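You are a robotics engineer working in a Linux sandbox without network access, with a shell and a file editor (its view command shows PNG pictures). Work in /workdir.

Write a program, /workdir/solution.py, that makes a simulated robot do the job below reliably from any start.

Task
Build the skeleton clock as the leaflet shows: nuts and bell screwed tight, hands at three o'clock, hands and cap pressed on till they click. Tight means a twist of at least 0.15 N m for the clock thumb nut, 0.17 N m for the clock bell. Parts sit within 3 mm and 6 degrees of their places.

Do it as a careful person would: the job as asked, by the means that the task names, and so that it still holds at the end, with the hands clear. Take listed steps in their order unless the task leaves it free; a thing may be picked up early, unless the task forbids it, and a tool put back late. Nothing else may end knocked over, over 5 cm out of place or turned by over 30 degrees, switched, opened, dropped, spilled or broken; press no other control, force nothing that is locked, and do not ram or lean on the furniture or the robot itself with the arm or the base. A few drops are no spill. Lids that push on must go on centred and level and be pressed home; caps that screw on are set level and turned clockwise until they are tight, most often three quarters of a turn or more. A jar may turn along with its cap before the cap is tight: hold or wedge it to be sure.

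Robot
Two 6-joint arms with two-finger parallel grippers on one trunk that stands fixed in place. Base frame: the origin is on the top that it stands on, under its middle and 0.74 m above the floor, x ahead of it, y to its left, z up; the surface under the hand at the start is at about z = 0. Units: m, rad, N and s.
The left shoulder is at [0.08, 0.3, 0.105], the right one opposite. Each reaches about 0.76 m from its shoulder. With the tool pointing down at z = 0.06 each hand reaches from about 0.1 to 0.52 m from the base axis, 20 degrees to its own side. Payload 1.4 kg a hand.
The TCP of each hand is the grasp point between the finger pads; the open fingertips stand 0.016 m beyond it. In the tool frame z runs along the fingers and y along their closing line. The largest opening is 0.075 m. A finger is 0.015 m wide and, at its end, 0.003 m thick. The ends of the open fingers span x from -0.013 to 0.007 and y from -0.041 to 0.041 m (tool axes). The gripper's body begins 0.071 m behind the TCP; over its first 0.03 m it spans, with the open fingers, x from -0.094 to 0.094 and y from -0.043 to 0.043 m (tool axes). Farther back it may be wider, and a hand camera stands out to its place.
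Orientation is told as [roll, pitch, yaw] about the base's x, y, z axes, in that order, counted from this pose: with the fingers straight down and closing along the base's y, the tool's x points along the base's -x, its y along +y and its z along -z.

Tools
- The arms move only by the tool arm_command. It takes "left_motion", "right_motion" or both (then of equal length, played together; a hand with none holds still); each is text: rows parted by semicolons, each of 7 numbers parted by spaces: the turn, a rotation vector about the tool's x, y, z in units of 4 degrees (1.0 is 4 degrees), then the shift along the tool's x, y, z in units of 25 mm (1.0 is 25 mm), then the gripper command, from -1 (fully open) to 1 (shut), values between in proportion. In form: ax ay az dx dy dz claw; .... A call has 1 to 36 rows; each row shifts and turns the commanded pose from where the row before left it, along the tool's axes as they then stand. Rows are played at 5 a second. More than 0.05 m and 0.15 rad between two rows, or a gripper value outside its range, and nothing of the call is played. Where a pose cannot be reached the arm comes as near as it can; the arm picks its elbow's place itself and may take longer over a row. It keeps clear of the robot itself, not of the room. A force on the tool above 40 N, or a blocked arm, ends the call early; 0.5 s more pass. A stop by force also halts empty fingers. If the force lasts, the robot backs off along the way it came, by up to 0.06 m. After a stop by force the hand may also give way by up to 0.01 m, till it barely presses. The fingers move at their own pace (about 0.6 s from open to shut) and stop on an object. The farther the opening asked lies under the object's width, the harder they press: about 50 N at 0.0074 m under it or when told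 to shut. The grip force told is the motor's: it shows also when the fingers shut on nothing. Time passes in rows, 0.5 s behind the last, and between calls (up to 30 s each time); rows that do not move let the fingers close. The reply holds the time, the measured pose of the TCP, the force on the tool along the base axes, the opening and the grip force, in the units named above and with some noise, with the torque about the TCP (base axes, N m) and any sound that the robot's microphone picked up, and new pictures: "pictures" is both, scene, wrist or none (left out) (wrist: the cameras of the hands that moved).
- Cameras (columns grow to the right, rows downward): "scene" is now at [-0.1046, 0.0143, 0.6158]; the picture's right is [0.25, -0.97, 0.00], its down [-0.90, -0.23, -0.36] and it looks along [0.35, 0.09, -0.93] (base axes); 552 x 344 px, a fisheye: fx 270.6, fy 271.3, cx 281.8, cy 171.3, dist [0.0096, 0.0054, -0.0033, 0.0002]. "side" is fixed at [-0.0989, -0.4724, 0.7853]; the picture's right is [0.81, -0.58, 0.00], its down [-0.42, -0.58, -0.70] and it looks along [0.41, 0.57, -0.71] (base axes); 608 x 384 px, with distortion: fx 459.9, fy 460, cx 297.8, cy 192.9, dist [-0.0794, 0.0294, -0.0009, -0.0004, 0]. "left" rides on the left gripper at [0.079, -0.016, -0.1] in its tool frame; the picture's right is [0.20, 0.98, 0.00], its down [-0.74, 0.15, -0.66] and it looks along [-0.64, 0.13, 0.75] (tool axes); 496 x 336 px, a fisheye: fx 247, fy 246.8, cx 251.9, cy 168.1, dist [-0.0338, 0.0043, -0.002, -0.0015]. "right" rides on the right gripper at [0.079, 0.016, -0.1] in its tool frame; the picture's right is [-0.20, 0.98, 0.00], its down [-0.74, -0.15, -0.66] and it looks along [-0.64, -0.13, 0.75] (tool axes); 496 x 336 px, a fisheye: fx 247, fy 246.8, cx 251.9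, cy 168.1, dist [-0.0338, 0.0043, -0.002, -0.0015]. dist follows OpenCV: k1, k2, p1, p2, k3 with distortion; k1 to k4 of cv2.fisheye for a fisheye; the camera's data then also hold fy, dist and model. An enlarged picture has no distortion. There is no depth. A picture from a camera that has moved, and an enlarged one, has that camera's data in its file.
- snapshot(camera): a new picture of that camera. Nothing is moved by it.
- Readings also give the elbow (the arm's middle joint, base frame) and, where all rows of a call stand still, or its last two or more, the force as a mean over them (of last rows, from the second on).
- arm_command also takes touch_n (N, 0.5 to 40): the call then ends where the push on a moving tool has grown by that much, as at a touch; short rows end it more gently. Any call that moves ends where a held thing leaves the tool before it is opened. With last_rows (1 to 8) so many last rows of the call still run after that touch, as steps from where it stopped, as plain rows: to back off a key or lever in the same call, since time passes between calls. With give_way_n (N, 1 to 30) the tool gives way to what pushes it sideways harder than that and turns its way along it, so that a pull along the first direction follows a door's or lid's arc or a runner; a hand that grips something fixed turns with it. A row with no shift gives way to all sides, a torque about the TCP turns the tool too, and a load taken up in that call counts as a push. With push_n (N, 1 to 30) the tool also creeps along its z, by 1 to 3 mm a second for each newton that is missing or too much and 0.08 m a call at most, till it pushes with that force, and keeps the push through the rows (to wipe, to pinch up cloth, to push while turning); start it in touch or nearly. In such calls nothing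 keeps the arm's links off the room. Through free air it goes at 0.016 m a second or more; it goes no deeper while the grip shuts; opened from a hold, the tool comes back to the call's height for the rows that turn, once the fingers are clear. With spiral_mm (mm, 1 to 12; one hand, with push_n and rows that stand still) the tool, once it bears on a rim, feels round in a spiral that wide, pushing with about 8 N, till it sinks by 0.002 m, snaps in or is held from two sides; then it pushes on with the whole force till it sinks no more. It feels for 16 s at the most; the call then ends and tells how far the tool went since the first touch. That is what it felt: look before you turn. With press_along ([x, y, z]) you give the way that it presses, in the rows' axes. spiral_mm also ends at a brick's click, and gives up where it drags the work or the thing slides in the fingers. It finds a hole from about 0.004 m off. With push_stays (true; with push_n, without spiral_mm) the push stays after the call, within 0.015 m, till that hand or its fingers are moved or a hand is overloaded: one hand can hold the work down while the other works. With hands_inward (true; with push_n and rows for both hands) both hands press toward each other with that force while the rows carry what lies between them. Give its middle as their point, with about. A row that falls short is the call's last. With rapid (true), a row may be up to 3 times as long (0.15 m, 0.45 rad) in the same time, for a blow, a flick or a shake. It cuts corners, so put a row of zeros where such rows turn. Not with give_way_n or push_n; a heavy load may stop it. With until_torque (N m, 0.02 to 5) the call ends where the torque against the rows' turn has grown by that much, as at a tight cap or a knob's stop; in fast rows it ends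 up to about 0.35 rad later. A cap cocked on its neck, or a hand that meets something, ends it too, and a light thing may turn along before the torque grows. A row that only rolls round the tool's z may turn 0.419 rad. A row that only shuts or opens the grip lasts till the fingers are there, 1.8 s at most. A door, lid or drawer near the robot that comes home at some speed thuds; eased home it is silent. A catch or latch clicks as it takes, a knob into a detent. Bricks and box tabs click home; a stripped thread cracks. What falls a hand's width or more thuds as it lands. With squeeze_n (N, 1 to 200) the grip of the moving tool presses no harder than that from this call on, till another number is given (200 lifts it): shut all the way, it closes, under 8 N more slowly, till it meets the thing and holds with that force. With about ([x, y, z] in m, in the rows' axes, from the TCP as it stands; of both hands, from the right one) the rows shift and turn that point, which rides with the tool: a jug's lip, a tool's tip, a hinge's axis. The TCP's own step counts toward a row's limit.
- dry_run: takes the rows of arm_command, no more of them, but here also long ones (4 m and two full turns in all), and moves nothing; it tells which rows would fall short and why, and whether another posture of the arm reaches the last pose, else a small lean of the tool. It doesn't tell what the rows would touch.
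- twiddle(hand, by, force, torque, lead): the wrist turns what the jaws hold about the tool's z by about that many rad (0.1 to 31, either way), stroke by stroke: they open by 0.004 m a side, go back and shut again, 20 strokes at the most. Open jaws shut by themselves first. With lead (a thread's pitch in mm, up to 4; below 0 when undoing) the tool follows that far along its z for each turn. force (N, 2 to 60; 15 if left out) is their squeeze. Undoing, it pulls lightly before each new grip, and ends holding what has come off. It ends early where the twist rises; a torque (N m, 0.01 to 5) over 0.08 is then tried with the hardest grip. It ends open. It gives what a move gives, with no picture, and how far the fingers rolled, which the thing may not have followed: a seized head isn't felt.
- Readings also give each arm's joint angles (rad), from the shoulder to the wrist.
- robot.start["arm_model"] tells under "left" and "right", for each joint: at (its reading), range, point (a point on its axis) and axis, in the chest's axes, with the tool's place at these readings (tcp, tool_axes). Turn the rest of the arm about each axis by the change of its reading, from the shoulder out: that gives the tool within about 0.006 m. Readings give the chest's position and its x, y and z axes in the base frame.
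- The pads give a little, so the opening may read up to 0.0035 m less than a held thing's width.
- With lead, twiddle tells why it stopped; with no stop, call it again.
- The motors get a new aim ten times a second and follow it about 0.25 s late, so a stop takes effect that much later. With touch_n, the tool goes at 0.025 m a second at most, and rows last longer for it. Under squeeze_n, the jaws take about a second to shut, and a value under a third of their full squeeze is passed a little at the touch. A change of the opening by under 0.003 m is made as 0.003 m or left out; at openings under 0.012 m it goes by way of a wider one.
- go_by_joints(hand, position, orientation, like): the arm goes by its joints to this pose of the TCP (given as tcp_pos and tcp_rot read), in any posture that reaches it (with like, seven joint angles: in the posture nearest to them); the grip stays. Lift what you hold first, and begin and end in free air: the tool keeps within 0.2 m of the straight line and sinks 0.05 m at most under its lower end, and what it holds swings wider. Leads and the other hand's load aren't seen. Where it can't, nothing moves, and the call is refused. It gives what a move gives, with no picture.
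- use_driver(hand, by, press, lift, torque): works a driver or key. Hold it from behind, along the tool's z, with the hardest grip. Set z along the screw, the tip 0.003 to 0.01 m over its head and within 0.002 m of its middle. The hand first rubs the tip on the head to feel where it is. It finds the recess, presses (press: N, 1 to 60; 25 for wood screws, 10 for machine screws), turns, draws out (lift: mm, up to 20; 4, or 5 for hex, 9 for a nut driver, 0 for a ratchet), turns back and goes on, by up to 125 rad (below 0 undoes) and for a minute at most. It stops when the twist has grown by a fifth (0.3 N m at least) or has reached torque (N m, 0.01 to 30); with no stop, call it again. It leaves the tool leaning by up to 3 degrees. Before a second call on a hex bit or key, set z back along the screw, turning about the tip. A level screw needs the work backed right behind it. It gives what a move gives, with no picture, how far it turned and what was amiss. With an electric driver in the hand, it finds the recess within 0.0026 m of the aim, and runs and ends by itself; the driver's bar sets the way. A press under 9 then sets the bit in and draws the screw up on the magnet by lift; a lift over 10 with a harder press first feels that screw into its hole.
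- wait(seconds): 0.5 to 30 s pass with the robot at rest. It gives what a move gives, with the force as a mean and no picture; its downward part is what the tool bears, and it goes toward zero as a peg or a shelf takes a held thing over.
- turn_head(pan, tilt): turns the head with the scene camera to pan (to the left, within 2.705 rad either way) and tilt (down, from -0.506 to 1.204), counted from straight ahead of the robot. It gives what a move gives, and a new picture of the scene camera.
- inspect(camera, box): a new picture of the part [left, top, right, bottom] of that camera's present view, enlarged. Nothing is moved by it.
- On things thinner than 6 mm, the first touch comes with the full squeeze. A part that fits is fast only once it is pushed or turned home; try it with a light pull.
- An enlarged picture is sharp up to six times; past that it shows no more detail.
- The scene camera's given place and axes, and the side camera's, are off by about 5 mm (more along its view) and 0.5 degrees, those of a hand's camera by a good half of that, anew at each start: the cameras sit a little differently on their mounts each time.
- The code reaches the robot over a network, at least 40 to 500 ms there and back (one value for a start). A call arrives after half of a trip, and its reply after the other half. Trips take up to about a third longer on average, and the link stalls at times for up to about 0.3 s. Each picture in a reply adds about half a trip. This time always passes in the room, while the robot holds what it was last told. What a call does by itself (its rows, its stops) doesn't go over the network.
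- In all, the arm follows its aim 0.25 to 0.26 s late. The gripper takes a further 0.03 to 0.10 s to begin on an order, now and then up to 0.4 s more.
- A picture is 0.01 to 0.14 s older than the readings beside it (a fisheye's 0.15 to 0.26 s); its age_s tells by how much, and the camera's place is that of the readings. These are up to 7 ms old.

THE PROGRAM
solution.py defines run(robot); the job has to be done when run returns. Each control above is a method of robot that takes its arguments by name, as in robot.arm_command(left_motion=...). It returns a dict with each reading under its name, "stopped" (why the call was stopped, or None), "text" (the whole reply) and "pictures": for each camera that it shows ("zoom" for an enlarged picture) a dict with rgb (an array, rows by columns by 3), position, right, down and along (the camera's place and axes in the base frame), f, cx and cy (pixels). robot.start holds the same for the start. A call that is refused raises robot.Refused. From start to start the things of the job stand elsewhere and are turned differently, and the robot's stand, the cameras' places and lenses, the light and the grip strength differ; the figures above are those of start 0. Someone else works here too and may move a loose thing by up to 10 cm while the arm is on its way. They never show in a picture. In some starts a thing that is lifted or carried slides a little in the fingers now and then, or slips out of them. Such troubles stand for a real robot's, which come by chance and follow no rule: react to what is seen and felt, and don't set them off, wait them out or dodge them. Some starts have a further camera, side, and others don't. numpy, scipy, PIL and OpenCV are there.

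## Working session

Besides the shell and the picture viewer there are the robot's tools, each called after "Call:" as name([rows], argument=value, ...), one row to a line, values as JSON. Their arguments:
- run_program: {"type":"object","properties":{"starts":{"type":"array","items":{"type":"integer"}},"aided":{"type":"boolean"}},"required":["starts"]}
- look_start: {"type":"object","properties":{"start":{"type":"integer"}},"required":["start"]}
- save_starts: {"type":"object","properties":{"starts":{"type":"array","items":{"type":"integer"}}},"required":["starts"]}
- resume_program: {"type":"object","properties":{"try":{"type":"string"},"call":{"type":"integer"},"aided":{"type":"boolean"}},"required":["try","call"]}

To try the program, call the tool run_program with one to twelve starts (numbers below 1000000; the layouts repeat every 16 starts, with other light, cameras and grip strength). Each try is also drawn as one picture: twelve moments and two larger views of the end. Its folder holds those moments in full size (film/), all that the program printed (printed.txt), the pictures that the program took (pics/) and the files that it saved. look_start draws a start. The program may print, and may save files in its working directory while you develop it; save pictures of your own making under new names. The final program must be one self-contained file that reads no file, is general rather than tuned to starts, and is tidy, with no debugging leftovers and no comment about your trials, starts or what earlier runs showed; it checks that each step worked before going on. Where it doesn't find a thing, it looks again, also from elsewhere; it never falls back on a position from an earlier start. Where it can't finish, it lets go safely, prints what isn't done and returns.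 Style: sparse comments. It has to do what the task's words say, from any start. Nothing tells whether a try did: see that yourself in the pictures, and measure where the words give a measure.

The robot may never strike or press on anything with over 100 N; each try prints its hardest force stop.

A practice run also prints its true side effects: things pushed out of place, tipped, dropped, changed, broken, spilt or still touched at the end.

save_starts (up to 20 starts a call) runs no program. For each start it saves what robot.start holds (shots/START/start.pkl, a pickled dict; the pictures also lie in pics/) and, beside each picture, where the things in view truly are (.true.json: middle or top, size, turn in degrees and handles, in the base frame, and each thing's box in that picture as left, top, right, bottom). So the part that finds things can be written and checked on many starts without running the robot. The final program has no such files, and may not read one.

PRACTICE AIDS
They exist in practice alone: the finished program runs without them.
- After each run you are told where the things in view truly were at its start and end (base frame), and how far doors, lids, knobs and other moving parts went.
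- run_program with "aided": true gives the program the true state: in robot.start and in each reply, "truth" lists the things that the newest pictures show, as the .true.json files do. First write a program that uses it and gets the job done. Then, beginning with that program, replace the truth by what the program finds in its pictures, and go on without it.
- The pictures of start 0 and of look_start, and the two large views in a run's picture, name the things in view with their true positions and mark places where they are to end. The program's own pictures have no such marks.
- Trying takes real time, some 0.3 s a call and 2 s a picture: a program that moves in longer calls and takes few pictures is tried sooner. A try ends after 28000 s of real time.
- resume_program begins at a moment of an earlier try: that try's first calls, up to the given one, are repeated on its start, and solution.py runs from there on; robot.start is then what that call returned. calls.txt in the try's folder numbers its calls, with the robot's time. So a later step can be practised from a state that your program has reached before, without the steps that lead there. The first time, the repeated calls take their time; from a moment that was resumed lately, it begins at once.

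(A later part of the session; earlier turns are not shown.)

```bash
cd /workdir; cat src/f_bench.py
```

```text
# ---------------------------------------------------------------- the bench

SHEET = np.array([(.56 * z, y, z) for z in range(0, 270, 12) for y in range(-216, 217, 12)], float)
KITS = Shape().block(-122, 18, 440, 470, 0, 20).block(-110, 30, 470, 640, 0, 80)
KITS.block(-105, -15, -500, -420, 0, 45).block(-130, 0, -590, -510, 0, 130)
NEIGHBOURS = [(-130, 435, 25, 900), (-900, 560, 900, 900), (-110, -900, -5, -420), (-900, -900, 900, -470), (220, -900, 900, -390)]
PLINTH = -88, -81, 165, 81
RACKS = [(-100, 85, 180, 405), (-30, -240, 200, -100)]
ROUTES = [(75, 75), (75, 130), (130, 75), (130, 130), (135, 135, 300), (130, 75, 280), (75, 130, 280), (150, 150, 200),
          (75, 75, 260), (130, 0, 240), (0, 130, 240), (130, 130, 180, 3), (90, 90, 160, 3), (0, 0)]
PEGS = Shape().block(-70, 150, 115, 375, 0, 22).skin() - DECK * UP


def within(points, zones):
    u, v, _ = points.T
    return np.any([(a < u) & (u < c) & (b < v) & (v < d) for a, b, c, d in zones], 0)


def neighbours():
    """The other kits on the bench and their leaflets, as they stand round the clock's base."""
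    sheets = [carry(M, SHEET) for M in (at(5, -669), at(365, -600, 0, np.pi), at(235, 795))]
    return np.vstack([KITS.skin(), *sheets]) - DECK * UP


class Sheet:
    """The leaflet as something that blocks a view."""

    @staticmethod
    def hides(points, eye):
        depths = points @ (1, 0, -.56)
        aside = points[:, 1] + (eye[1] - points[:, 1]) * depths / (depths - eye @ (1, 0, -.56))
        return (depths > 20) & (abs(aside) < 218)


class Bench:
    """What is known to stand on the bench, and moves that keep clear of it."""

    def __init__(self, robot):
        self.robot = robot
        self.left, self.right = Arm(robot, 'left'), Arm(robot, 'right')
        self.clock, self.base, self.site, self.leaflet, self.rails = base_shape(), None, None, None, None
        self.things, self.fixed, self.ghosts, self.kits, self.cramped = [], [], [], neighbours(), 0

    def idle(self, arm):
        """The other arm, and where it waits while this one works."""
        other, bearing = (self.right, .1) if arm is self.left else (self.left, .9)
        return other, other.posture(bearing, 190, 165)

    def cloud(self, arm, but=None, now=False):
        """Points on everything that the arm's hand must not touch, with the other arm as it is now or parked."""
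        other, parked = self.idle(arm)
        body = Shape().rod(48, 0, 50).rod(105, 130, 450, *(other.tool if now else parked)[:2, 3])
        body.rod(40, 0, 60, *arm.foot).rod(45, 0, 100, *other.foot).rod(60, 100, 400, *other.foot)
        things = [carry(thing.place, thing.part.skin) for thing in self.things if thing is not but and thing.sure]
        kits, pegs = carry(self.site, self.kits), carry(self.site, PEGS)
        if but is not None:
            kits = kits[norm(kits - but.middle, axis=1) > (but.part.radius + 30 * self.cramped) * bool(self.cramped)]
            pegs = pegs[norm(pegs - but.middle, axis=1) > but.part.radius + 35 + 30 * self.cramped]
        return np.vstack([body.skin(), carry(self.leaflet, SHEET), carry(self.base, self.clock.skin()), kits, pegs, *things])

    @staticmethod
    def room(tool, gap, cloud, load=None):
        """How far the hand, and a load given as points in tool axes, keep from the cloud and the top."""
        gripper = Gripper(gap)
        near = carry(inv(tool), cloud)
        near = near[(abs(near - (0, 0, -100)) < (130, 130, 180)).all(1)]
        room = min(gripper.distance(near).min(initial=50), gripper.lowest(tool))
        return room if load is None else min(room, cKDTree(load).query(near, distance_upper_bound=50)[0].min(initial=50))

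    def go(self, arm, goal, load=None, but=None, then=()):
        """Takes the hand to goal by the first way that has room enough, if need be first back the way it came;
        then are poses that have to follow."""
        cloud, ways = self.cloud(arm, but, True), []
        hang = 0 if load is None else max(carry(goal, UP * TIP)[2] - carry(goal, load)[:, 2].min(), 0)
        onward = [arm.solve(M)[0] for M in then]
        arm.hang_free()
        for back, (rise, drop, *tuck) in product(([], arm.trail[::-1]), ROUTES):
            legs = back, *arm.route([arm.q, *back][-1], goal, rise + hang, drop + hang, *tuck)
            path = [arm.q, *sum(legs, [])]
            rooms = [min(self.room(arm.true_chain(q)[0], arm.gap, cloud, load), arm.elbow_room(q, cloud) + 10) for q in path]
            steps = np.arange(len(rooms))
            want = np.minimum(np.minimum(rooms[0] + 2 * steps, rooms[-1] + 2 * steps[::-1]) - 3, 15)
            lack = (want - rooms).max()
            if lack <= 0 and arm.allows(path + onward):
                break
            if 0 < lack < 12:
                ways.append((lack, legs, path))
        else:
            legs = next((legs for _, legs, path in sorted(ways, key=lambda way: way[0]) if arm.allows(path + onward)), None)
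            if legs is None:
                raise Trouble('there is no clear way')
        arm.trail = [[arm.q, *legs[0]][-1], *sum(legs[1:], [])]
        stopped = arm.follow(*legs, fine=False)
        if stopped:
            if 'inject' not in stopped and 'left the' not in stopped: print('   STOP', len(legs[0]), (rise, drop, tuck), round(lack, 1), 'q', arm.q.round(2), 'elbow', arm.elbow_room(arm.q).round(), 'tip', carry(arm.tool, TIP * UP).round(), 'goal', arm.solve(goal)[0].round(2), 'least', round(min(map(arm.elbow_room, path))), [arm.reply[arm.side + '_elbow']])  #DBG
            raise Trouble(stopped)

    def goes(self, *args, **options):
        try:
            self.go(*args, **options)
        except Trouble:
            print('   no go:', __import__('sys').exc_info()[1])  #DBG
            return False
        return True

    def use(self, arm):
        """Parks the other arm."""
        other, parked = self.idle(arm)
        if apart(other.tool, parked) > 30 and not any(self.goes(other, parked) for _ in range(3)):
            raise Trouble(f'the {other.side} arm does not get out of the way')

    @property
    def screens(self):
        return [(Sheet, self.leaflet), (self.clock, self.base)]

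    def in_sight(self, point, eye):
        """Whether the leaflet, and for a point beside it the clock, leave the view from eye free."""
        screens = self.screens[:1] if self.floors(point[None])[1][0] else self.screens
        return not any(screen.hides(carry(inv(M), [point]), carry(inv(M), eye))[0] for screen, M in screens)

    def viewpoints(self, arm, point):
        """Poses from which point is seen from well above and clear of the fingers, each from another side."""
        cloud, rays = self.cloud(arm), []
        for turn in (0, .8, -.8, 1.5, -1.5):
            for aside, (height, lean) in product((0, .45, -.45), ((140, .1), (140, .25), (130, .45), (105, -.05), (75, -.35))):
                tool = tool_at((0, 0, height), arm.bearing(point) + turn, lean)
                camera = tool @ arm.eye
                ray = camera[:3, :3] @ (aside, -.36, 1)
                goal = at(*(point - camera[:3, 3] - ray * (point[2] - camera[2, 3]) / ray[2])[:2]) @ tool
                if (arm.radius(goal[:3, 3]) < 160 or any(norm(ray - other) < .33 for other in rays)
                        or not self.in_sight(point, (goal @ arm.eye)[:3, 3])):
                    continue
                q = arm.solve(goal)[0]
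                if q[0] < 1.75 and self.room(goal, arm.gap, cloud) > 20 and arm.ease(cloud, goal) > .2 and arm.elbow_room(q, cloud) > 12:
                    rays.append(ray)
                    yield goal
                    break

    def view(self, arm, point, radius, skip=0):
        self.use(arm)
        for goal in islice(self.viewpoints(arm, point), skip, None):
            if self.goes(arm, goal):
                return arm.look(point, radius, self.screens)
        return None

    def overlook(self, shape, middle, span, radius, step, z, turn):
        """Where the head's camera sees a big level thing within span of middle and turned by up to turn."""
        lens = self.robot.turn_head(pan=.2, tilt=.85)['pictures']['scene']
        shot = enlarge(self.robot, 'scene', lens, carry(inv(shot_pose(lens)), middle), radius)
        picture = Picture(shot, shot_pose(shot))
        stances = [at(0, 0, z, yaw) for yaw in np.arange(-turn, turn + .01, .07)]
        places = best_places(picture, shape, stances, grid(middle, span, step), step, 4, 2.5 * step)
        if not places:
            raise Trouble('the head camera does not make out the kit')
        fit = best_of(Fit(shape, M, [picture], (10, 10, 3, .003, .003, .05), step) for _, M in places)
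        print('overlook %.2f' % fit.score, fit.pose[:3, 3].round(1), np.degrees(yaw_of(fit.pose)).round(2))  #DBG
        return level(fit.pose, z)

    def see_plate(self, middle, place=None):
        """Looks for the front plate round middle, unless its rough place is known; tells whether it is there."""
        if place is None:
            picture = self.view(self.left, middle, 210) or self.view(self.right, middle, 210)
            place = picture and plate_in(picture, middle)
            if place is None:
                return False
        picture = self.view(self.left, place[:3, 3], 150) or self.view(self.right, place[:3, 3], 150)
        fit = picture and fit_widely(picture, PLATE.shape, place, 15)
        dbg('plate', picture, PLATE, fit, place)  #DBG
        if not fit or fit.score < .58:
            return False
        place = level(fit.pose) if tilt_of(fit.pose) < .04 else fit.pose
        self.things = [thing for thing in self.things if thing.part is not PLATE] + [Thing(PLATE, place, fit.score)]
        return True

    def calibrate(self, arm, shape, place):
        """Learns the arm's errors from views of a big thing at place; tells whether the views agree."""
        self.use(arm)
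        arm.errors = 0 * arm.errors
        arm.see_fingers()
        sights, cloud, spread = [], self.cloud(arm), np.inf
        for x, y, turn, lean in ((0, 0, 0, .1), (0, 0, 1.1, 0), (-10, 20, -1.6, 0), (30, 0, -.8, .45), (-40, 0, .6, -.25),
                                 (-10, 40, -.9, -.1), (50, 10, .7, .3), (0, -40, 1.5, .1), (-30, -20, -.3, .3)):
            heading = arm.bearing(place[:3, 3])
            goal = tool_at(carry(at(*place[:2, 3], 140, heading), (x, y, 0)), heading + turn, lean)
            goal = arm.true_chain(arm.solve(goal, stiff=15., margin=.08)[0])[0]
            if self.room(goal, arm.gap, cloud) < 18 or arm.ease(cloud, goal) < 0 or not self.goes(arm, goal):
                continue
            if arm.fingertips[0] < .87:
                arm.see_fingers()
            picture = arm.look(carry(place, (10, 0, 0)), 135)
            fit = fit_widely(picture, shape, place, 54 if len(sights) < 3 else 12)
            if fit.score > .5:
                sights.append((arm.q, inv(picture.camera) @ fit.pose))
                spread = arm.adjust(sights, place)
        print('calibrated', arm.side, len(sights), 'spread %.2f' % spread, 'tips %.2f' % arm.fingertips[0], (arm.errors / arm.DOUBT).round(1), arm.errors[16:].round(1))  #DBG
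        return len(sights) > 3 and spread < 4

    def nearer(self, point):
        """The arm to look at a point; the left one, which does the building, has the first choice."""
        return self.left if self.left.radius(point) < max(400, self.right.radius(point)) else self.right

    def floors(self, points):
        """Which points are over the open bench, clear of the leaflets and the other kits, and which over the clock."""
        behind, aside, up = carry(inv(self.leaflet), points).T
        clock = within(carry(inv(self.base), points), [PLINTH])
        taken = clock | within(carry(inv(self.site), points), NEIGHBOURS)
        return ~taken & ((behind < .56 * up - 4) | (abs(aside) > 225)) & (points[:, 0] > -70), clock

    def on_top(self, points):
        """Which points are on the bench's own top."""
        return self.floors(points)[0] & ~within(carry(inv(self.site), points), RACKS)

    def tiles(self, spots):
        """Pictures of the spots, each of which is 15 mm over the floor that it is meant for."""
        for spot in spots:
            picture = self.view(self.nearer(spot), spot, 110)
            if picture:
                yield spot, picture

    def cover(self, arm, turn=0):
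        """Tiles that together show the arm's share of the bench; each turn takes others, and goes farther out."""
        spots = carry(level(self.site, 15), grid((35, 30), (345 + 30 * turn, 450 + 30 * turn), 15))
        spots = np.array([spot for spot in spots[self.floors(spots)[0]]
                          if self.nearer(spot) is arm and 55 < arm.radius(spot) < 630 and norm(spot[:2]) > 55])
        spans, unseen = cdist(spots, spots), np.ones(len(spots))
        for i in np.argsort([300 * arm.bearing(spot) * np.cos(2 * turn) + arm.radius(spot) * np.sin(2 * turn + .5) for spot in spots]):
            if unseen[i]:
                choices = sorted(np.flatnonzero(spans[i] < 80), key=lambda j: -unseen @ (spans[j] < 82))
                for j in choices[:50:12]:
                    picture = self.view(arm, spots[j], 110, turn)
                    if picture:
                        unseen[(spans[j] < 82) & picture.visible(spots)] = 0
                        yield spots[j], picture
                        break
                unseen[spans[i] < 35] = 0

    def notice(self, tiles, parts, tipped):
        """Adds what the tiles show of these parts to the known things."""
        for part, (spot, picture) in product(parts, tiles):
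            spots = disc(spot, 90, 2.5) + (spot[2] - 15) * UP
            built = [thing for thing in self.fixed if thing.heights.max() > spot[2] - 3]
            for thing in sightings(picture, part, spots[self.floors(spots + 10 * UP)[int(spot[2] > 20)]], 2.5, tipped):
                if not (thing.at_mast or any(map(thing.resembles, self.ghosts)) or any(other.explains(thing) for other in built)):
                    self.things.append(thing)
        self.things = sift(self.things)

    def loose(self, part, sure=True):
        return sorted((thing for thing in self.things if thing.part is part and thing.sure == sure), key=lambda thing: -thing.score)

    def forget(self, thing):
        self.things = [other for other in self.things if other is not thing]

    def examine(self, thing, arm=None):
        """Looks at a doubtful thing from several sides; gives it as it truly lies, if it is there."""
        part, arm = thing.part, arm or self.nearer(thing.middle)
        if part is PLATE:
            self.forget(thing)
            return self.see_plate(thing.middle) and self.loose(PLATE)[0]
        self.use(arm)
        goals = (goal for goal in self.viewpoints(arm, thing.middle) if self.goes(arm, goal))
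        pictures = [arm.look(thing.middle, part.reach + 30, self.screens) for _ in islice(goals, 3)]
        spots = disc(thing.middle, 20, 1.5) + max(thing.heights.min() - 4, 0) * UP
        guesses = [seen for picture, tipped in product(pictures[:2], (False, True))
                   for seen in sightings(picture, part, spots, 1.5, tipped)[:3]]
        seen = agreed(part, [thing] + guesses, pictures) if pictures else None
        for picture in pictures:  #DBG
            dbg('examine', picture, part, type('F', (), dict(pose=seen.place, score=seen.score, count=0)), thing.place)  #DBG
        self.forget(thing)
        least = .64 if part.colour == 'black' else .57
        if not seen or seen.score < least or seen.at_mast or any(map(seen.is_within, self.fixed + self.loose(part))):
            self.ghosts.append(thing)
            return None
        if part is DIAL:
            seen.place = twelve_ahead(pictures[0], seen.place)
        self.things = sift(self.things + [seen])
        return seen

    def confirm(self, part, least):
        """Examines the likeliest doubtful sightings of a part till one holds good."""
        return any(self.examine(thing) for thing in self.loose(part, False)[:3] if thing.score > least and thing in self.things)

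    def search(self, part, tiles):
        """Goes through the tiles till one more such part is surely seen."""
        self.ghosts = []
        if part is PLATE:
            return any(self.see_plate(spot) for spot, _ in islice(tiles, 0, None, 3))
        for tile, tipped in ((tile, tipped) for tile in tiles for tipped in (False, True)):
            self.notice([tile], [part], tipped)
            if self.confirm(part, .62):
                return True
        return self.confirm(part, .48)

    def seek(self, part, middle):
        """Looks round a spot, on the bench and on the clock, for a part that has moved or fallen."""
        spots = [(middle[0] + r * np.cos(way), middle[1] + r * np.sin(way), 15) for r, n in ((0, 1), (85, 5)) for way in circle(n)]
        if apart(at(*middle), self.base @ at(40, 0)) < 200:
            tops = (25, 45, 72)[:1 + (len(self.fixed) > 1) + (len(self.fixed) > 9)]
            spots[1:1] = [carry(level(self.base, top), (u, 0, 15)) for top, u in product(tops, (-15, 95))]
        return self.search(part, self.tiles(np.array(spots)))

    def see_clock(self):
        """Finds the base and the leaflet, and calibrates the left arm on the base."""
        for _ in range(3):
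            self.base = self.site = self.overlook(self.clock, (320, 150, 25), (90, 170), 260, 5, DECK, .42)
            self.leaflet = self.overlook(leaflet_shape(), carry(self.base, (250, 0, 100)), (70, 160), 330, 8, 0, .14)
            if self.calibrate(self.left, self.clock, self.base):
                break
            self.use(self.right)
        else:
            raise Trouble('the left camera does not make out the clock')
        pictures = list(filter(None, (self.view(self.left, carry(self.leaflet, (15, y, 25)), 130) for y in (190, -190))))
        fit = best_of(Fit(leaflet_shape(), self.leaflet, pictures, (12, 12, 1, .01, .02, .04), 4, start=self.leaflet @ at(*spot))
                      for spot in grid((0, 0), 10, 10))
        if fit.score > .6:
            self.leaflet = level(fit.pose, 0)

    def first_tiles(self, arm):
        """Pictures of the arm's share of the bench, from which it also learns how the top looks to its camera."""
        tiles, colours = list(self.cover(arm)), []
        for spot, picture in tiles:
            points = disc(spot, 100, 8)
            colours += list(picture.colours(points)[self.on_top(points) & picture.inside(points)])
        arm.grey = np.median(colours, 0)
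        for _, picture in tiles:
            picture.grey = arm.grey
            keep_tile(_, picture)  #DBG
        return tiles

    def survey(self):
        """Calibrates both arms and looks over the whole bench."""
        self.see_clock()
        tiles = self.first_tiles(self.left)
        self.use(self.right)
        self.use(self.left)
        middle = carry(self.base, (90, -180, 0))
        self.rails = self.overlook(PLATE.shape, middle, 110, 230, 5, 12, .42)
        if not any((self.see_plate(middle, self.rails) or self.seek(PLATE, middle))
                   and self.calibrate(self.right, PLATE.shape, self.loose(PLATE)[0].place) for _ in range(3)):
            raise Trouble('the front plate does not show')
        tiles += self.first_tiles(self.right)
        self.notice(tiles, LOOSE, False)
        for thing in self.things:
            thing.sure |= thing.score > .7 and tilt_of(thing.place) < .06 and thing.part is not PILLAR
        for tipped, part in product((None, False, True), LOOSE):
            if tipped is not None and len(self.loose(part)) < part.count:
                self.notice(tiles, [part], tipped)
            while len(self.loose(part)) < part.count and self.confirm(part, .5):
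                pass
        self.things = [thing for thing in self.things if thing.sure]
```

```bash
cd /workdir; cat src/g_hands.py
```

```text
# ---------------------------------------------------------------- picking and placing

LEANS = (.1, .18, .25, .32, -.05, .4, -.2, .55, -.35, .7, -.48, -.6, .85, -.8, -.95, 1.)
WAYS = circle(24)


def backed(tool, by):
    return tool @ at(0, 0, -by)


def turned_like(M, other):
    """M, turned about its own z to be nearest to the other."""
    R = M[:3, :3].T @ other[:3, :3]
    return M @ at(0, 0, 0, np.arctan2(R[1, 0] - R[0, 1], R[0, 0] + R[1, 1]))


def clearance(tool, thing):
    """How far the tool has to draw back for its fingertips to be higher than the thing."""
    return max(thing.heights.max() - Gripper(0).lowest_finger(tool), 0) / max(-tool[2, 2], .5)


class Grip:
    """A way to hold a part by a waist; grasp is the TCP's pose in the part's axes."""

    def __init__(self, part, waist, grasp, worth=1.):
        self.part, self.waist, self.grasp, self.worth, self.merit = part, waist, grasp, worth, None

    def restings(self, spot, liking):
        """The best ways to leave the part on a spot, as (worth, goals); the more upright it ends there, the better."""
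        part, yaw = self.part, heading_of(self.grasp)
        if part is PLATE:
            return [(self.worth, self, lambda: [(spot, 1)])]
        x, _, z = (at(0, 0, 0, -yaw) @ self.grasp)[:3, 2]
        rests, leans = part.topples(yaw), wrap(np.arctan2(x, -z) - TILTS)
        worths = np.exp(-1.2 * abs(rests) - .8 * abs(wrap(TILTS - rests))) * (1 - .2 * abs(leans - .1))
        worths *= (abs(leans) < 1) & (rests == np.roll(rests, 1)) & (rests == np.roll(rests, -1))

        def goals(tilt):
            M = part.standing(pose(turn=(0, tilt, 0)) @ at(0, 0, -part.height / 2, -yaw))
            drop = max(1 - Gripper(self.waist.width + 8).lowest_finger(M @ self.grasp), 0)
            for way in WAYS:
                goal = at(*spot[:2], drop, way) @ M
                yield goal, liking(goal) * np.exp(-drop / 8)

        return [(self.worth * worths[i], self, partial(goals, TILTS[i])) for i in np.argsort(-worths)[:5] if worths[i]]

    def seatings(self, seat, eye):
        """The same for its seat, on which a round part may be turned any way; of another, much should show from eye."""
        part, turns = self.part, WAYS - heading_of(self.grasp)
        worth = self.worth * (1 - (lean_of(self.grasp) / .66) ** 2)
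        if part.keyed:
            rim = part.shape.edges[norm(part.shape.edges[:, :2], axis=1) > .4 * part.radius, :3]
            hidden = Gripper(self.waist.width).hides(carry(inv(self.grasp), rim), eye) | part.shape.hides(rim, carry(self.grasp, eye))
            turns, worth = [0], worth * (1 - .7 * hidden.mean() ** 2)
        return [(worth, self, lambda: ((seat @ at(0, 0, 0, turn), 1) for turn in turns))]


def grips(thing, waists, fine=False):
    """All ways in which the fingers fit round these waists of a thing and keep over what it lies on."""
    part, found, bottom = thing.part, [], thing.heights.min()
    ways, leans = (circle(48), np.arange(-1, 1.11, .05)) if fine else (WAYS, LEANS)
    first = np.arctan2(thing.place[2, 1], thing.place[2, 0]) if np.sin(tilt_of(thing.place)) > .05 else 0
    floor, leeway = (-1, 10) if part is PLATE else (bottom + 1.5, 5)
    for (rank, waist), yaw in product(enumerate(waists), (np.pi / 2, -np.pi / 2) if part is PLATE else first + ways):
        x, y, z = (thing.place @ at(0, 0, 0, yaw))[2, :3]
        for lean in leans if abs(y) < .3 else ():
            tool = thing.place @ waist.grasp(yaw, lean + np.arctan2(-x, z))
            lift = max(floor - Gripper(waist.width + 12).lowest_finger(tool), 0)
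            grasp = inv(thing.place) @ raised(tool, lift)
            own = carry(inv(grasp), part.points)
            if lift < leeway and all(Gripper(waist.width + by).finger_distance(own).min() > .9 for by in (3, 12)):
                found.append(Grip(part, waist, grasp, .8 ** rank * (1 - .2 * abs(lean - .1) - .5 * abs(y) - .04 * lift)))
    return found


class Handler(Bench):
    """Finds, picks up and sets down parts. While a part is held, hold is its pose in tool axes."""
    holder = held = hold = width = None
    barred = ()

    def find(self, part):
        """The loose parts of that kind, nearest first; if none is known, the bench is searched again."""
        for turn, arm in product((0, 1, 2), (self.left, self.right)):
            if self.loose(part) or self.confirm(part, .5):
                break
            print(f'Searching for the {part.name}.')
            self.search(part, self.cover(arm, turn))
        if not self.loose(part):
            raise Lost(f'the {part.name} is not to be found')
        return sorted(self.loose(part), key=lambda thing: self.left.radius(thing.middle) + 500 * (thing.score < .65))

    def locate(self, arm, thing, span):
        """Looks closely at a thing and corrects its place; tells whether it is there."""
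        part, before = thing.part, thing.place
        picture = arm.look(thing.middle, part.reach + span + 6, self.screens * (thing in self.things))
        loose = part.doubt(span, 4, .08)
        fits = [Fit(part.shape, before, [picture], loose, 2)]
        if span > 5 or fits[0].score < .6:
            stances = [at(0, 0, z) @ at(*-before[:2, 3]) @ before for z in range(-9, 10, 3)]
            for _, M in best_places(picture, part.rough, stances, grid(before[:2, 3], max(span, 8), 1.5), 1.5, 5, 4):
                fits.append(Fit(part.shape, M, [picture], loose, 1.5))
        fit = max(fits, key=lambda fit: rating(picture, part, fit) * min(fit.count / 60, 1) - .002 * (fit.pose - before)[2, 3] ** 2)
        if tilt_of(fit.pose) < .05:
            fit = Fit(part.shape, level(fit.pose), [picture], part.doubt(2, 3, .004), .7)
        dbg('locate', picture, part, fit, before)  #DBG
        if max(rating(picture, part, fit), fit.score - .1) < (.36 if norm((fit.pose - before)[:3, 3]) < 3.5 else .5):
            return False
        place = twelve_ahead(picture, fit.pose) if part is DIAL else fit.pose
        thing.place, thing.eye = place if part.keyed else turned_like(place, before), picture.camera[:3, 3]
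        self.things = [other for other in self.things if other is thing or other.part is PLATE
                       or norm(other.middle - thing.middle) > min(part.radius, 12) + min(other.part.radius, 12) - 4]
        return True

    def merit(self, arm, tool, start, gap, cloud):
        """How good it is to come straight from start to tool: 1 at best, not above 0 if it can't be done."""
        heading = wrap(heading_of(tool) - arm.bearing(tool[:3, 3]))
        barred = any(apart(bar, tool) < 25 and norm(turn_of(inv(bar) @ tool)) < .4 for bar in self.barred)
        if barred or -tool[2, 2] < .45 or Gripper(gap).lowest(tool) < 4 or abs(heading) > 2.3:
            return -1.
        ease = arm.ease(cloud, tool, start)
        room = min(self.room(M, gap, cloud) for M in (start, (start + tool) / 2, tool)) + min(self.cramped, 4) if ease > 0 else 0
        return -1. if room < 1 else min(ease, room / 5) * (1 - .04 * abs(heading))

    def plan(self, arm, thing, options, rise):
        """The best (merit, grip, goal) among the options for taking the thing to a goal from rise above it."""
        cloud, known, best = self.cloud(arm, thing), {}, (0., None, None)
        for worth, grip, goals in sorted(options, key=lambda option: -option[0]):
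            if best[0] > .85 * worth:
                break
            if grip.merit is None:
                tool = thing.place @ grip.grasp
                grip.merit = self.merit(arm, tool, backed(tool, clearance(tool, thing) + 12), grip.waist.width + 12, cloud)
            for goal, liking in goals() if grip.merit > .05 and worth * grip.merit > best[0] else ():
                tool = goal @ grip.grasp
                key = grip.waist, *np.round(tool[:3] * (12, 12, 12, .25)).ravel()
                if key not in known:
                    known[key] = self.merit(arm, tool, raised(tool, rise), grip.waist.width + 7, cloud)
                merit = worth * liking * (min(grip.merit, known[key]) + .1 * (grip.merit + known[key])) / 1.2
                if known[key] > .05 and merit > best[0]:
                    best = merit, grip, goal
        return best

    def pick(self, arm, thing, grip):
        """Takes the thing up; if it is not as planned, notes what was seen and gives up."""
        part, planned, grasp, width = thing.part, thing.place, grip.grasp, grip.waist.width
        clear = clearance(planned @ grasp, thing)
        print('pick', arm.side, part.name, thing.middle.round(), 'tilt %.0f' % np.degrees(tilt_of(planned)), 'waist', part.waists.index(grip.waist), 'lean %.2f' % -np.arcsin((planned @ grasp)[2, 0]), 'merit %.2f' % grip.merit)  #DBG
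        self.use(arm)
        arm.open(min(width + 13, 75))
        self.barred += planned @ grasp,
        self.go(arm, backed(planned @ grasp, clear + 22), then=[planned @ grasp], but=thing)
        for span, back in (20, clear + 6), (4, clear + 3):
            if not self.locate(arm, thing, span):
                self.forget(thing)
                self.seek(part, thing.middle)
                raise Trouble(f'the {part.name} is not where it was')
            if norm(turn_of(inv(planned) @ thing.place)) > .15 or apart(planned, thing.place) > 15:
                self.examine(thing, arm)
                raise Trouble(f'the {part.name} lies otherwise than it seemed')
            arm.settle(backed(thing.place @ grasp, back), 1.)
        if arm.feel(thing.place @ grasp) > (4 if part is PLATE else 2.5):
            st(arm, 'blocked')  #DBG
            arm.move(backed(arm.tool, clear + 10), pace=15)
            raise Trouble(f'something is in the way by the {part.name}')
        self.locate(arm, thing, 2)
        arm.settle(thing.place @ grasp, 1.5, 1)
        arm.shut()
        st(arm, 'shut')  #DBG
        if not -4 < arm.gap - width < 1.5:
            self.release(arm, width + 13, clear + 10)
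            self.examine(thing, arm)
            raise Trouble(f'the fingers missed the {part.name}')
        self.forget(thing)
        self.holder, self.held, self.hold, self.width = arm, part, inv(arm.tool) @ thing.place, width
        self.hold[1, 3] -= carry(self.hold, UP * grip.waist.height)[1]
        self.barred, self.cramped = self.barred[:-1], 0
        arm.lift(30, 12)
        self.check_hold(arm, part)

    def check_hold(self, arm, part, picture=None):
        """Measures how the part sits in the fingers."""
        if self.slipped:
            raise Trouble(f'the {part.name} has slipped from the fingers')
        guess = arm.tool @ self.hold
        slide = 0 if picture else .5
        picture = picture or arm.look(carry(guess, UP * part.height / 2), part.reach + 10)
        fit = Fit(part.shape, guess, [picture], part.doubt(1.5, 1.5, .02), 1.5)
        pivot = arm.tool @ at(0, 0, TIP - 4)
        for enough, turns in (.6, (-.3, -.15, 0, .15, .3)), (.45, (-.9, -.75, -.6, -.45, .45, .6, .75, .9)):
            if fit.score < enough:
                starts = [pivot @ pose((x, 0, z), (0, turn, 0)) @ inv(pivot) @ guess for x, z, turn in product((-3, 0, 3), (-3, 0, 3, 6), turns)]
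                other = best_of(Fit(part.shape, M, [picture], part.doubt(2, 2, .08), 1.5) for M in starts)
                fit = other if other.score > max(fit.score + .08, 1 - enough) else fit
        dbg('hold', picture, part, fit, guess)  #DBG
        if fit.score > .4:
            ray, back = fit.pose[:3, 3] - picture.camera[:3, 3], (guess - fit.pose)[:3, 3]
            blur = (.02 + .25 * norm(ray) / picture.f) * norm(ray) / part.reach
            slide += norm(np.cross(back, ray)) / norm(ray)
            self.hold = inv(arm.tool) @ at(*ray * (back @ ray) / (ray @ ray) * blur ** 2 / (blur ** 2 + slide ** 2)) @ fit.pose

    def release(self, arm, gap, back):
        arm.relax()
        arm.open(min(gap, 75))
        self.holder = self.hold = None
        arm.follow([arm.solve(backed(arm.tool, by), arm.q, stiff=60.)[0] for by in np.linspace(0, back, 5)[1:]], pace=12)

    def let_go(self, arm, margin):
        thing = Thing(self.held, arm.tool @ self.hold)
        self.release(arm, self.width + 8, clearance(arm.tool, thing) + margin)
        return thing

    @property
    def slipped(self):
        return self.holder is not None and self.holder.gap < self.width - 5

    def recover(self, look=True):
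        """After a failed try: stands a part that is still held on the bench, or looks for one that fell."""
        arm, part = self.holder, self.held
        if self.slipped:
            middle = carry(arm.tool @ self.hold, UP * part.height / 2)
            self.release(arm, self.width + 8, 25)
            if look:
                self.seek(part, middle)
        elif arm:
            self.set_down(arm, part, islice(self.free_spots(arm, Thing(part, arm.tool @ self.hold)), 8))
        elif self.left.claw > .5:
            self.left.open(self.left.gap + 13)

    def bring(self, arm, part, goal, rise):
        """Lifts the held part off any pin that it is on, and carries it to rise above goal."""
        place, rods = inv(self.base) @ arm.tool @ self.hold, self.clock.rods
        lift = rods[norm(rods[:, :2] - place[:2, 3], axis=1) < 4, 4].max(initial=-99) + 5 - place[2, 3]
        if lift > 1:
            arm.lift(lift, 8)
        self.go(arm, raised(goal, rise) @ inv(self.hold), carry(self.hold, part.skin), then=[goal @ inv(self.hold)])
        self.check_hold(arm, part)

    def set_down(self, arm, part, spots, liking=lambda goal: 1.):
        """Leaves the held part, as upright as it can, on the first of the spots that will do; gives it as it then lies."""
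        grip = Grip(part, Waist(self.width, 0), inv(self.hold))
        grip.merit = 1.
        for spot in spots:
            merit, _, goal = self.plan(arm, None, grip.restings(spot, liking), 15)
            if merit:
                break
        else:
            raise Trouble(f'there is no room to put the {part.name} down')
        print('put', goal[:3, 3].round(), 'tilt %.0f' % np.degrees(tilt_of(goal)), 'lean %.2f' % -np.arcsin((goal @ grip.grasp)[2, 0]), 'merit %.2f' % merit)  #DBG
        upright = -self.hold[2, 2] > .6 and tilt_of(goal) < .05 and self.width == part.waist.width
        self.bring(arm, part, goal, 14)
        arm.feel(raised(goal, -4) @ inv(self.hold), 5, early=7)
        st(arm, 'set down')  #DBG
        thing = self.let_go(arm, 20)
        self.things.append(thing)
        if not (upright and self.locate(arm, thing, 8) or self.examine(thing)):
            self.seek(part, thing.middle)

    def free_spots(self, arm, thing):
        """Free spots that the arm and the left one reach, the handiest first; for the front plate, its pose on the rails."""
        if thing.part is PLATE:
            yield self.rails
            return
        spots = grid((250, 150), (150, 400), 15)
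        room = cKDTree(self.cloud(arm, thing)[:, :2]).query(spots[:, :2])[0] - max(thing.part.reach, 22)
        left, own = (np.array([some.radius(spot) for spot in spots]) for some in (self.left, arm))
        cost = np.maximum(abs(left - 290), abs(own - 290)) + .1 * norm(spots - self.base[:3, 3], axis=1) - 2 * np.minimum(room, 30)
        cost[~self.on_top(spots) | (room < 8) | (np.maximum(left, own) > 430) | (np.minimum(left, own) < 170)] = np.inf
        while np.isfinite(cost.min()):
            spot = spots[cost.argmin()]
            cost[norm(spots - spot, axis=1) < 35] = np.inf
            yield spot

    def is_bare(self, arm, spot, thing):
        """Whether a look shows nothing on the spot, but maybe the thing itself."""
        radius = max(thing.part.reach + 8, 28)
        if norm((thing.middle - spot)[:2]) < radius + thing.part.reach + 15 and thing.heights.min() < 5:
            return True
        picture = self.view(arm, spot, radius + 25)
        if not picture:
            return False
        points = disc(spot, radius, 2)
        points = points[picture.inside(points) & ~Gripper(arm.gap + 4).hides(carry(inv(arm.tool), points), arm.eye[:3, 3])]
        if len(points) < radius ** 2 / 3:
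            return False
        colours = picture.colours(points) + 1
        r, g, b = (colours / np.median(colours, 0)).T
        odd = (abs(r - b) > .09 * (r + g + b)) | (abs(np.log((r + g + b) / 3)) > .55)
        print('   bare', spot, len(points), odd.mean().round(3))  #DBG
        return odd.mean() < .01

    def prospects(self, thing, seat):
        """A measure of how well the left hand could go on with the thing from a pose: stand it up, or take it to the seat."""
        part, cloud, known = thing.part, self.cloud(self.left, thing), {}

        def liking(goal):
            tilt, key = tilt_of(goal), tuple(np.round(np.r_[5 * goal[:3, 2], goal[:2, 3] / 15]))
            if np.sin(tilt) < .4:
                turn = yaw_of(inv(seat) @ goal) - self.left.bearing(goal[:3, 3]) + self.left.bearing(seat[:3, 3])
                return .65 + .35 * np.cos(turn) if part.keyed else 1.
            if key not in known:
                yaw, lean = np.arctan2(goal[2, 1], goal[2, 0]), min(.37 * tilt, .58)
                tools = [goal @ part.waist.grasp(*way) for way in ((yaw, lean - tilt), (yaw + np.pi, tilt - lean))]
                known[key] = max(self.merit(self.left, tool, backed(tool, 25), part.waist.width + 12, cloud) for tool in tools)
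            return .4 + .6 * max(known[key], 0)

        return liking

    def stagings(self, thing, liking):
        """Arms and grips for the thing, and spots to take it to; those that leave it best come first."""
        arms = sorted((self.left, self.right), key=lambda arm: arm.radius(thing.middle))
        ways = {arm: grips(thing, thing.part.waists, self.cramped > 0) for arm in arms if arm.radius(thing.middle) < 740}
        for least, arm in product((.35, .09, 0), ways):
            for spot in islice(self.free_spots(arm, thing), 16):
                options = [option for way in ways[arm] for option in way.restings(spot, liking) if option[0] > least]
                merit, grip, _ = self.plan(arm, thing, options, 15)
                ways[arm] = [way for way in ways[arm] if way.merit is None or way.merit > .05]
                if merit > least:
                    yield arm, grip, spot

    def blocker(self, thing, liking):
        """A loose part without which the thing could be taken."""
        others = [other for other in self.things if other is not thing and other.part is not PLATE and other.sure]
        for other in sorted(others, key=lambda other: norm(other.middle - thing.middle))[:3]:
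            other.sure = False
            free = norm(other.middle - thing.middle) < 200 and any(self.stagings(thing, liking))
            other.sure = True
            if free:
                return other
        return None

    def nudge(self, thing):
        """Pushes a thing that can't be gripped toward open room with the shut fingers."""
        arm, middle, low = self.nearer(thing.middle), thing.middle, thing.heights.min()
        points, cloud, best = carry(thing.place, thing.part.skin), self.cloud(arm, thing), (0., None, None)
        walls = cKDTree(cloud[cloud[:, 2] > low + 6][:, :2])
        for way in circle(16):
            push = np.array([np.cos(way), np.sin(way), 0])
            rooms = np.array([min(walls.query((points + by * push)[:, :2])[0].min(), 35) for by in (0, 12, 24, 36)])
            end = middle + 50 * push
            gain = 6 + rooms[-1] - rooms[0] - .3 * (max(arm.radius(end), 450) - max(arm.radius(middle), 450))
            if rooms.min() < rooms[0] - 2 or gain < best[0] or not np.any(self.floors(end[None])):
                continue
            tip = middle * (1, 1, 0) + (low + 5) * UP - (((middle - points) @ push).max() + 12) * push
            for turn, lean in product((0, .7, -.7, 1.4, -1.4), (.1, .45, -.25, .75)):
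                tool = tool_at(tip, arm.bearing(tip) + turn, lean)
                merit = gain * min(self.merit(arm, tool, backed(tool, clearance(tool, thing) + 12), 0, np.vstack([cloud, points])),
                                   self.merit(arm, at(*48 * push) @ tool, tool, 0, cloud))
                if merit > best[0]:
                    best = merit, tool, push
        merit, tool, push = best
        print('nudge', thing.part.name, middle.round(), 'merit %.1f' % merit, push)  #DBG
        if merit:
            self.use(arm)
            arm.open(0)
            self.go(arm, backed(tool, clearance(tool, thing) + 12), then=[tool])
            if arm.feel(tool) < 4:
                arm.feel(at(*48 * push) @ tool, 12, 4, 35)
            self.release(arm, 0, clearance(tool, thing) + 12)
            arm.open(40)
            self.forget(thing)
            self.seek(thing.part, middle + 36 * push)

    def stage(self, thing, seat, onward=True):
        """Moves the thing to a bare spot, and there turns it nearer to how the left hand can take it to its seat."""
        part, liking = thing.part, self.prospects(thing, seat)
        for arm, grip, spot in islice(self.stagings(thing, liking), 12):
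            if part is PLATE or self.is_bare(arm, spot, thing):
                self.pick(arm, thing, grip)
                return self.set_down(arm, part, [spot], liking)
        other = onward and self.cramped and self.blocker(thing, liking)
        self.barred, self.cramped = (), self.cramped + 1
        if other and self.cramped % 2 == 0:
            return self.stage(other, seat, False)
        thing = self.examine(thing)
        if thing and self.cramped > 2 and part is not PLATE:
            self.nudge(thing)
        raise Trouble(f'there is no way to take the {part.name}')
```

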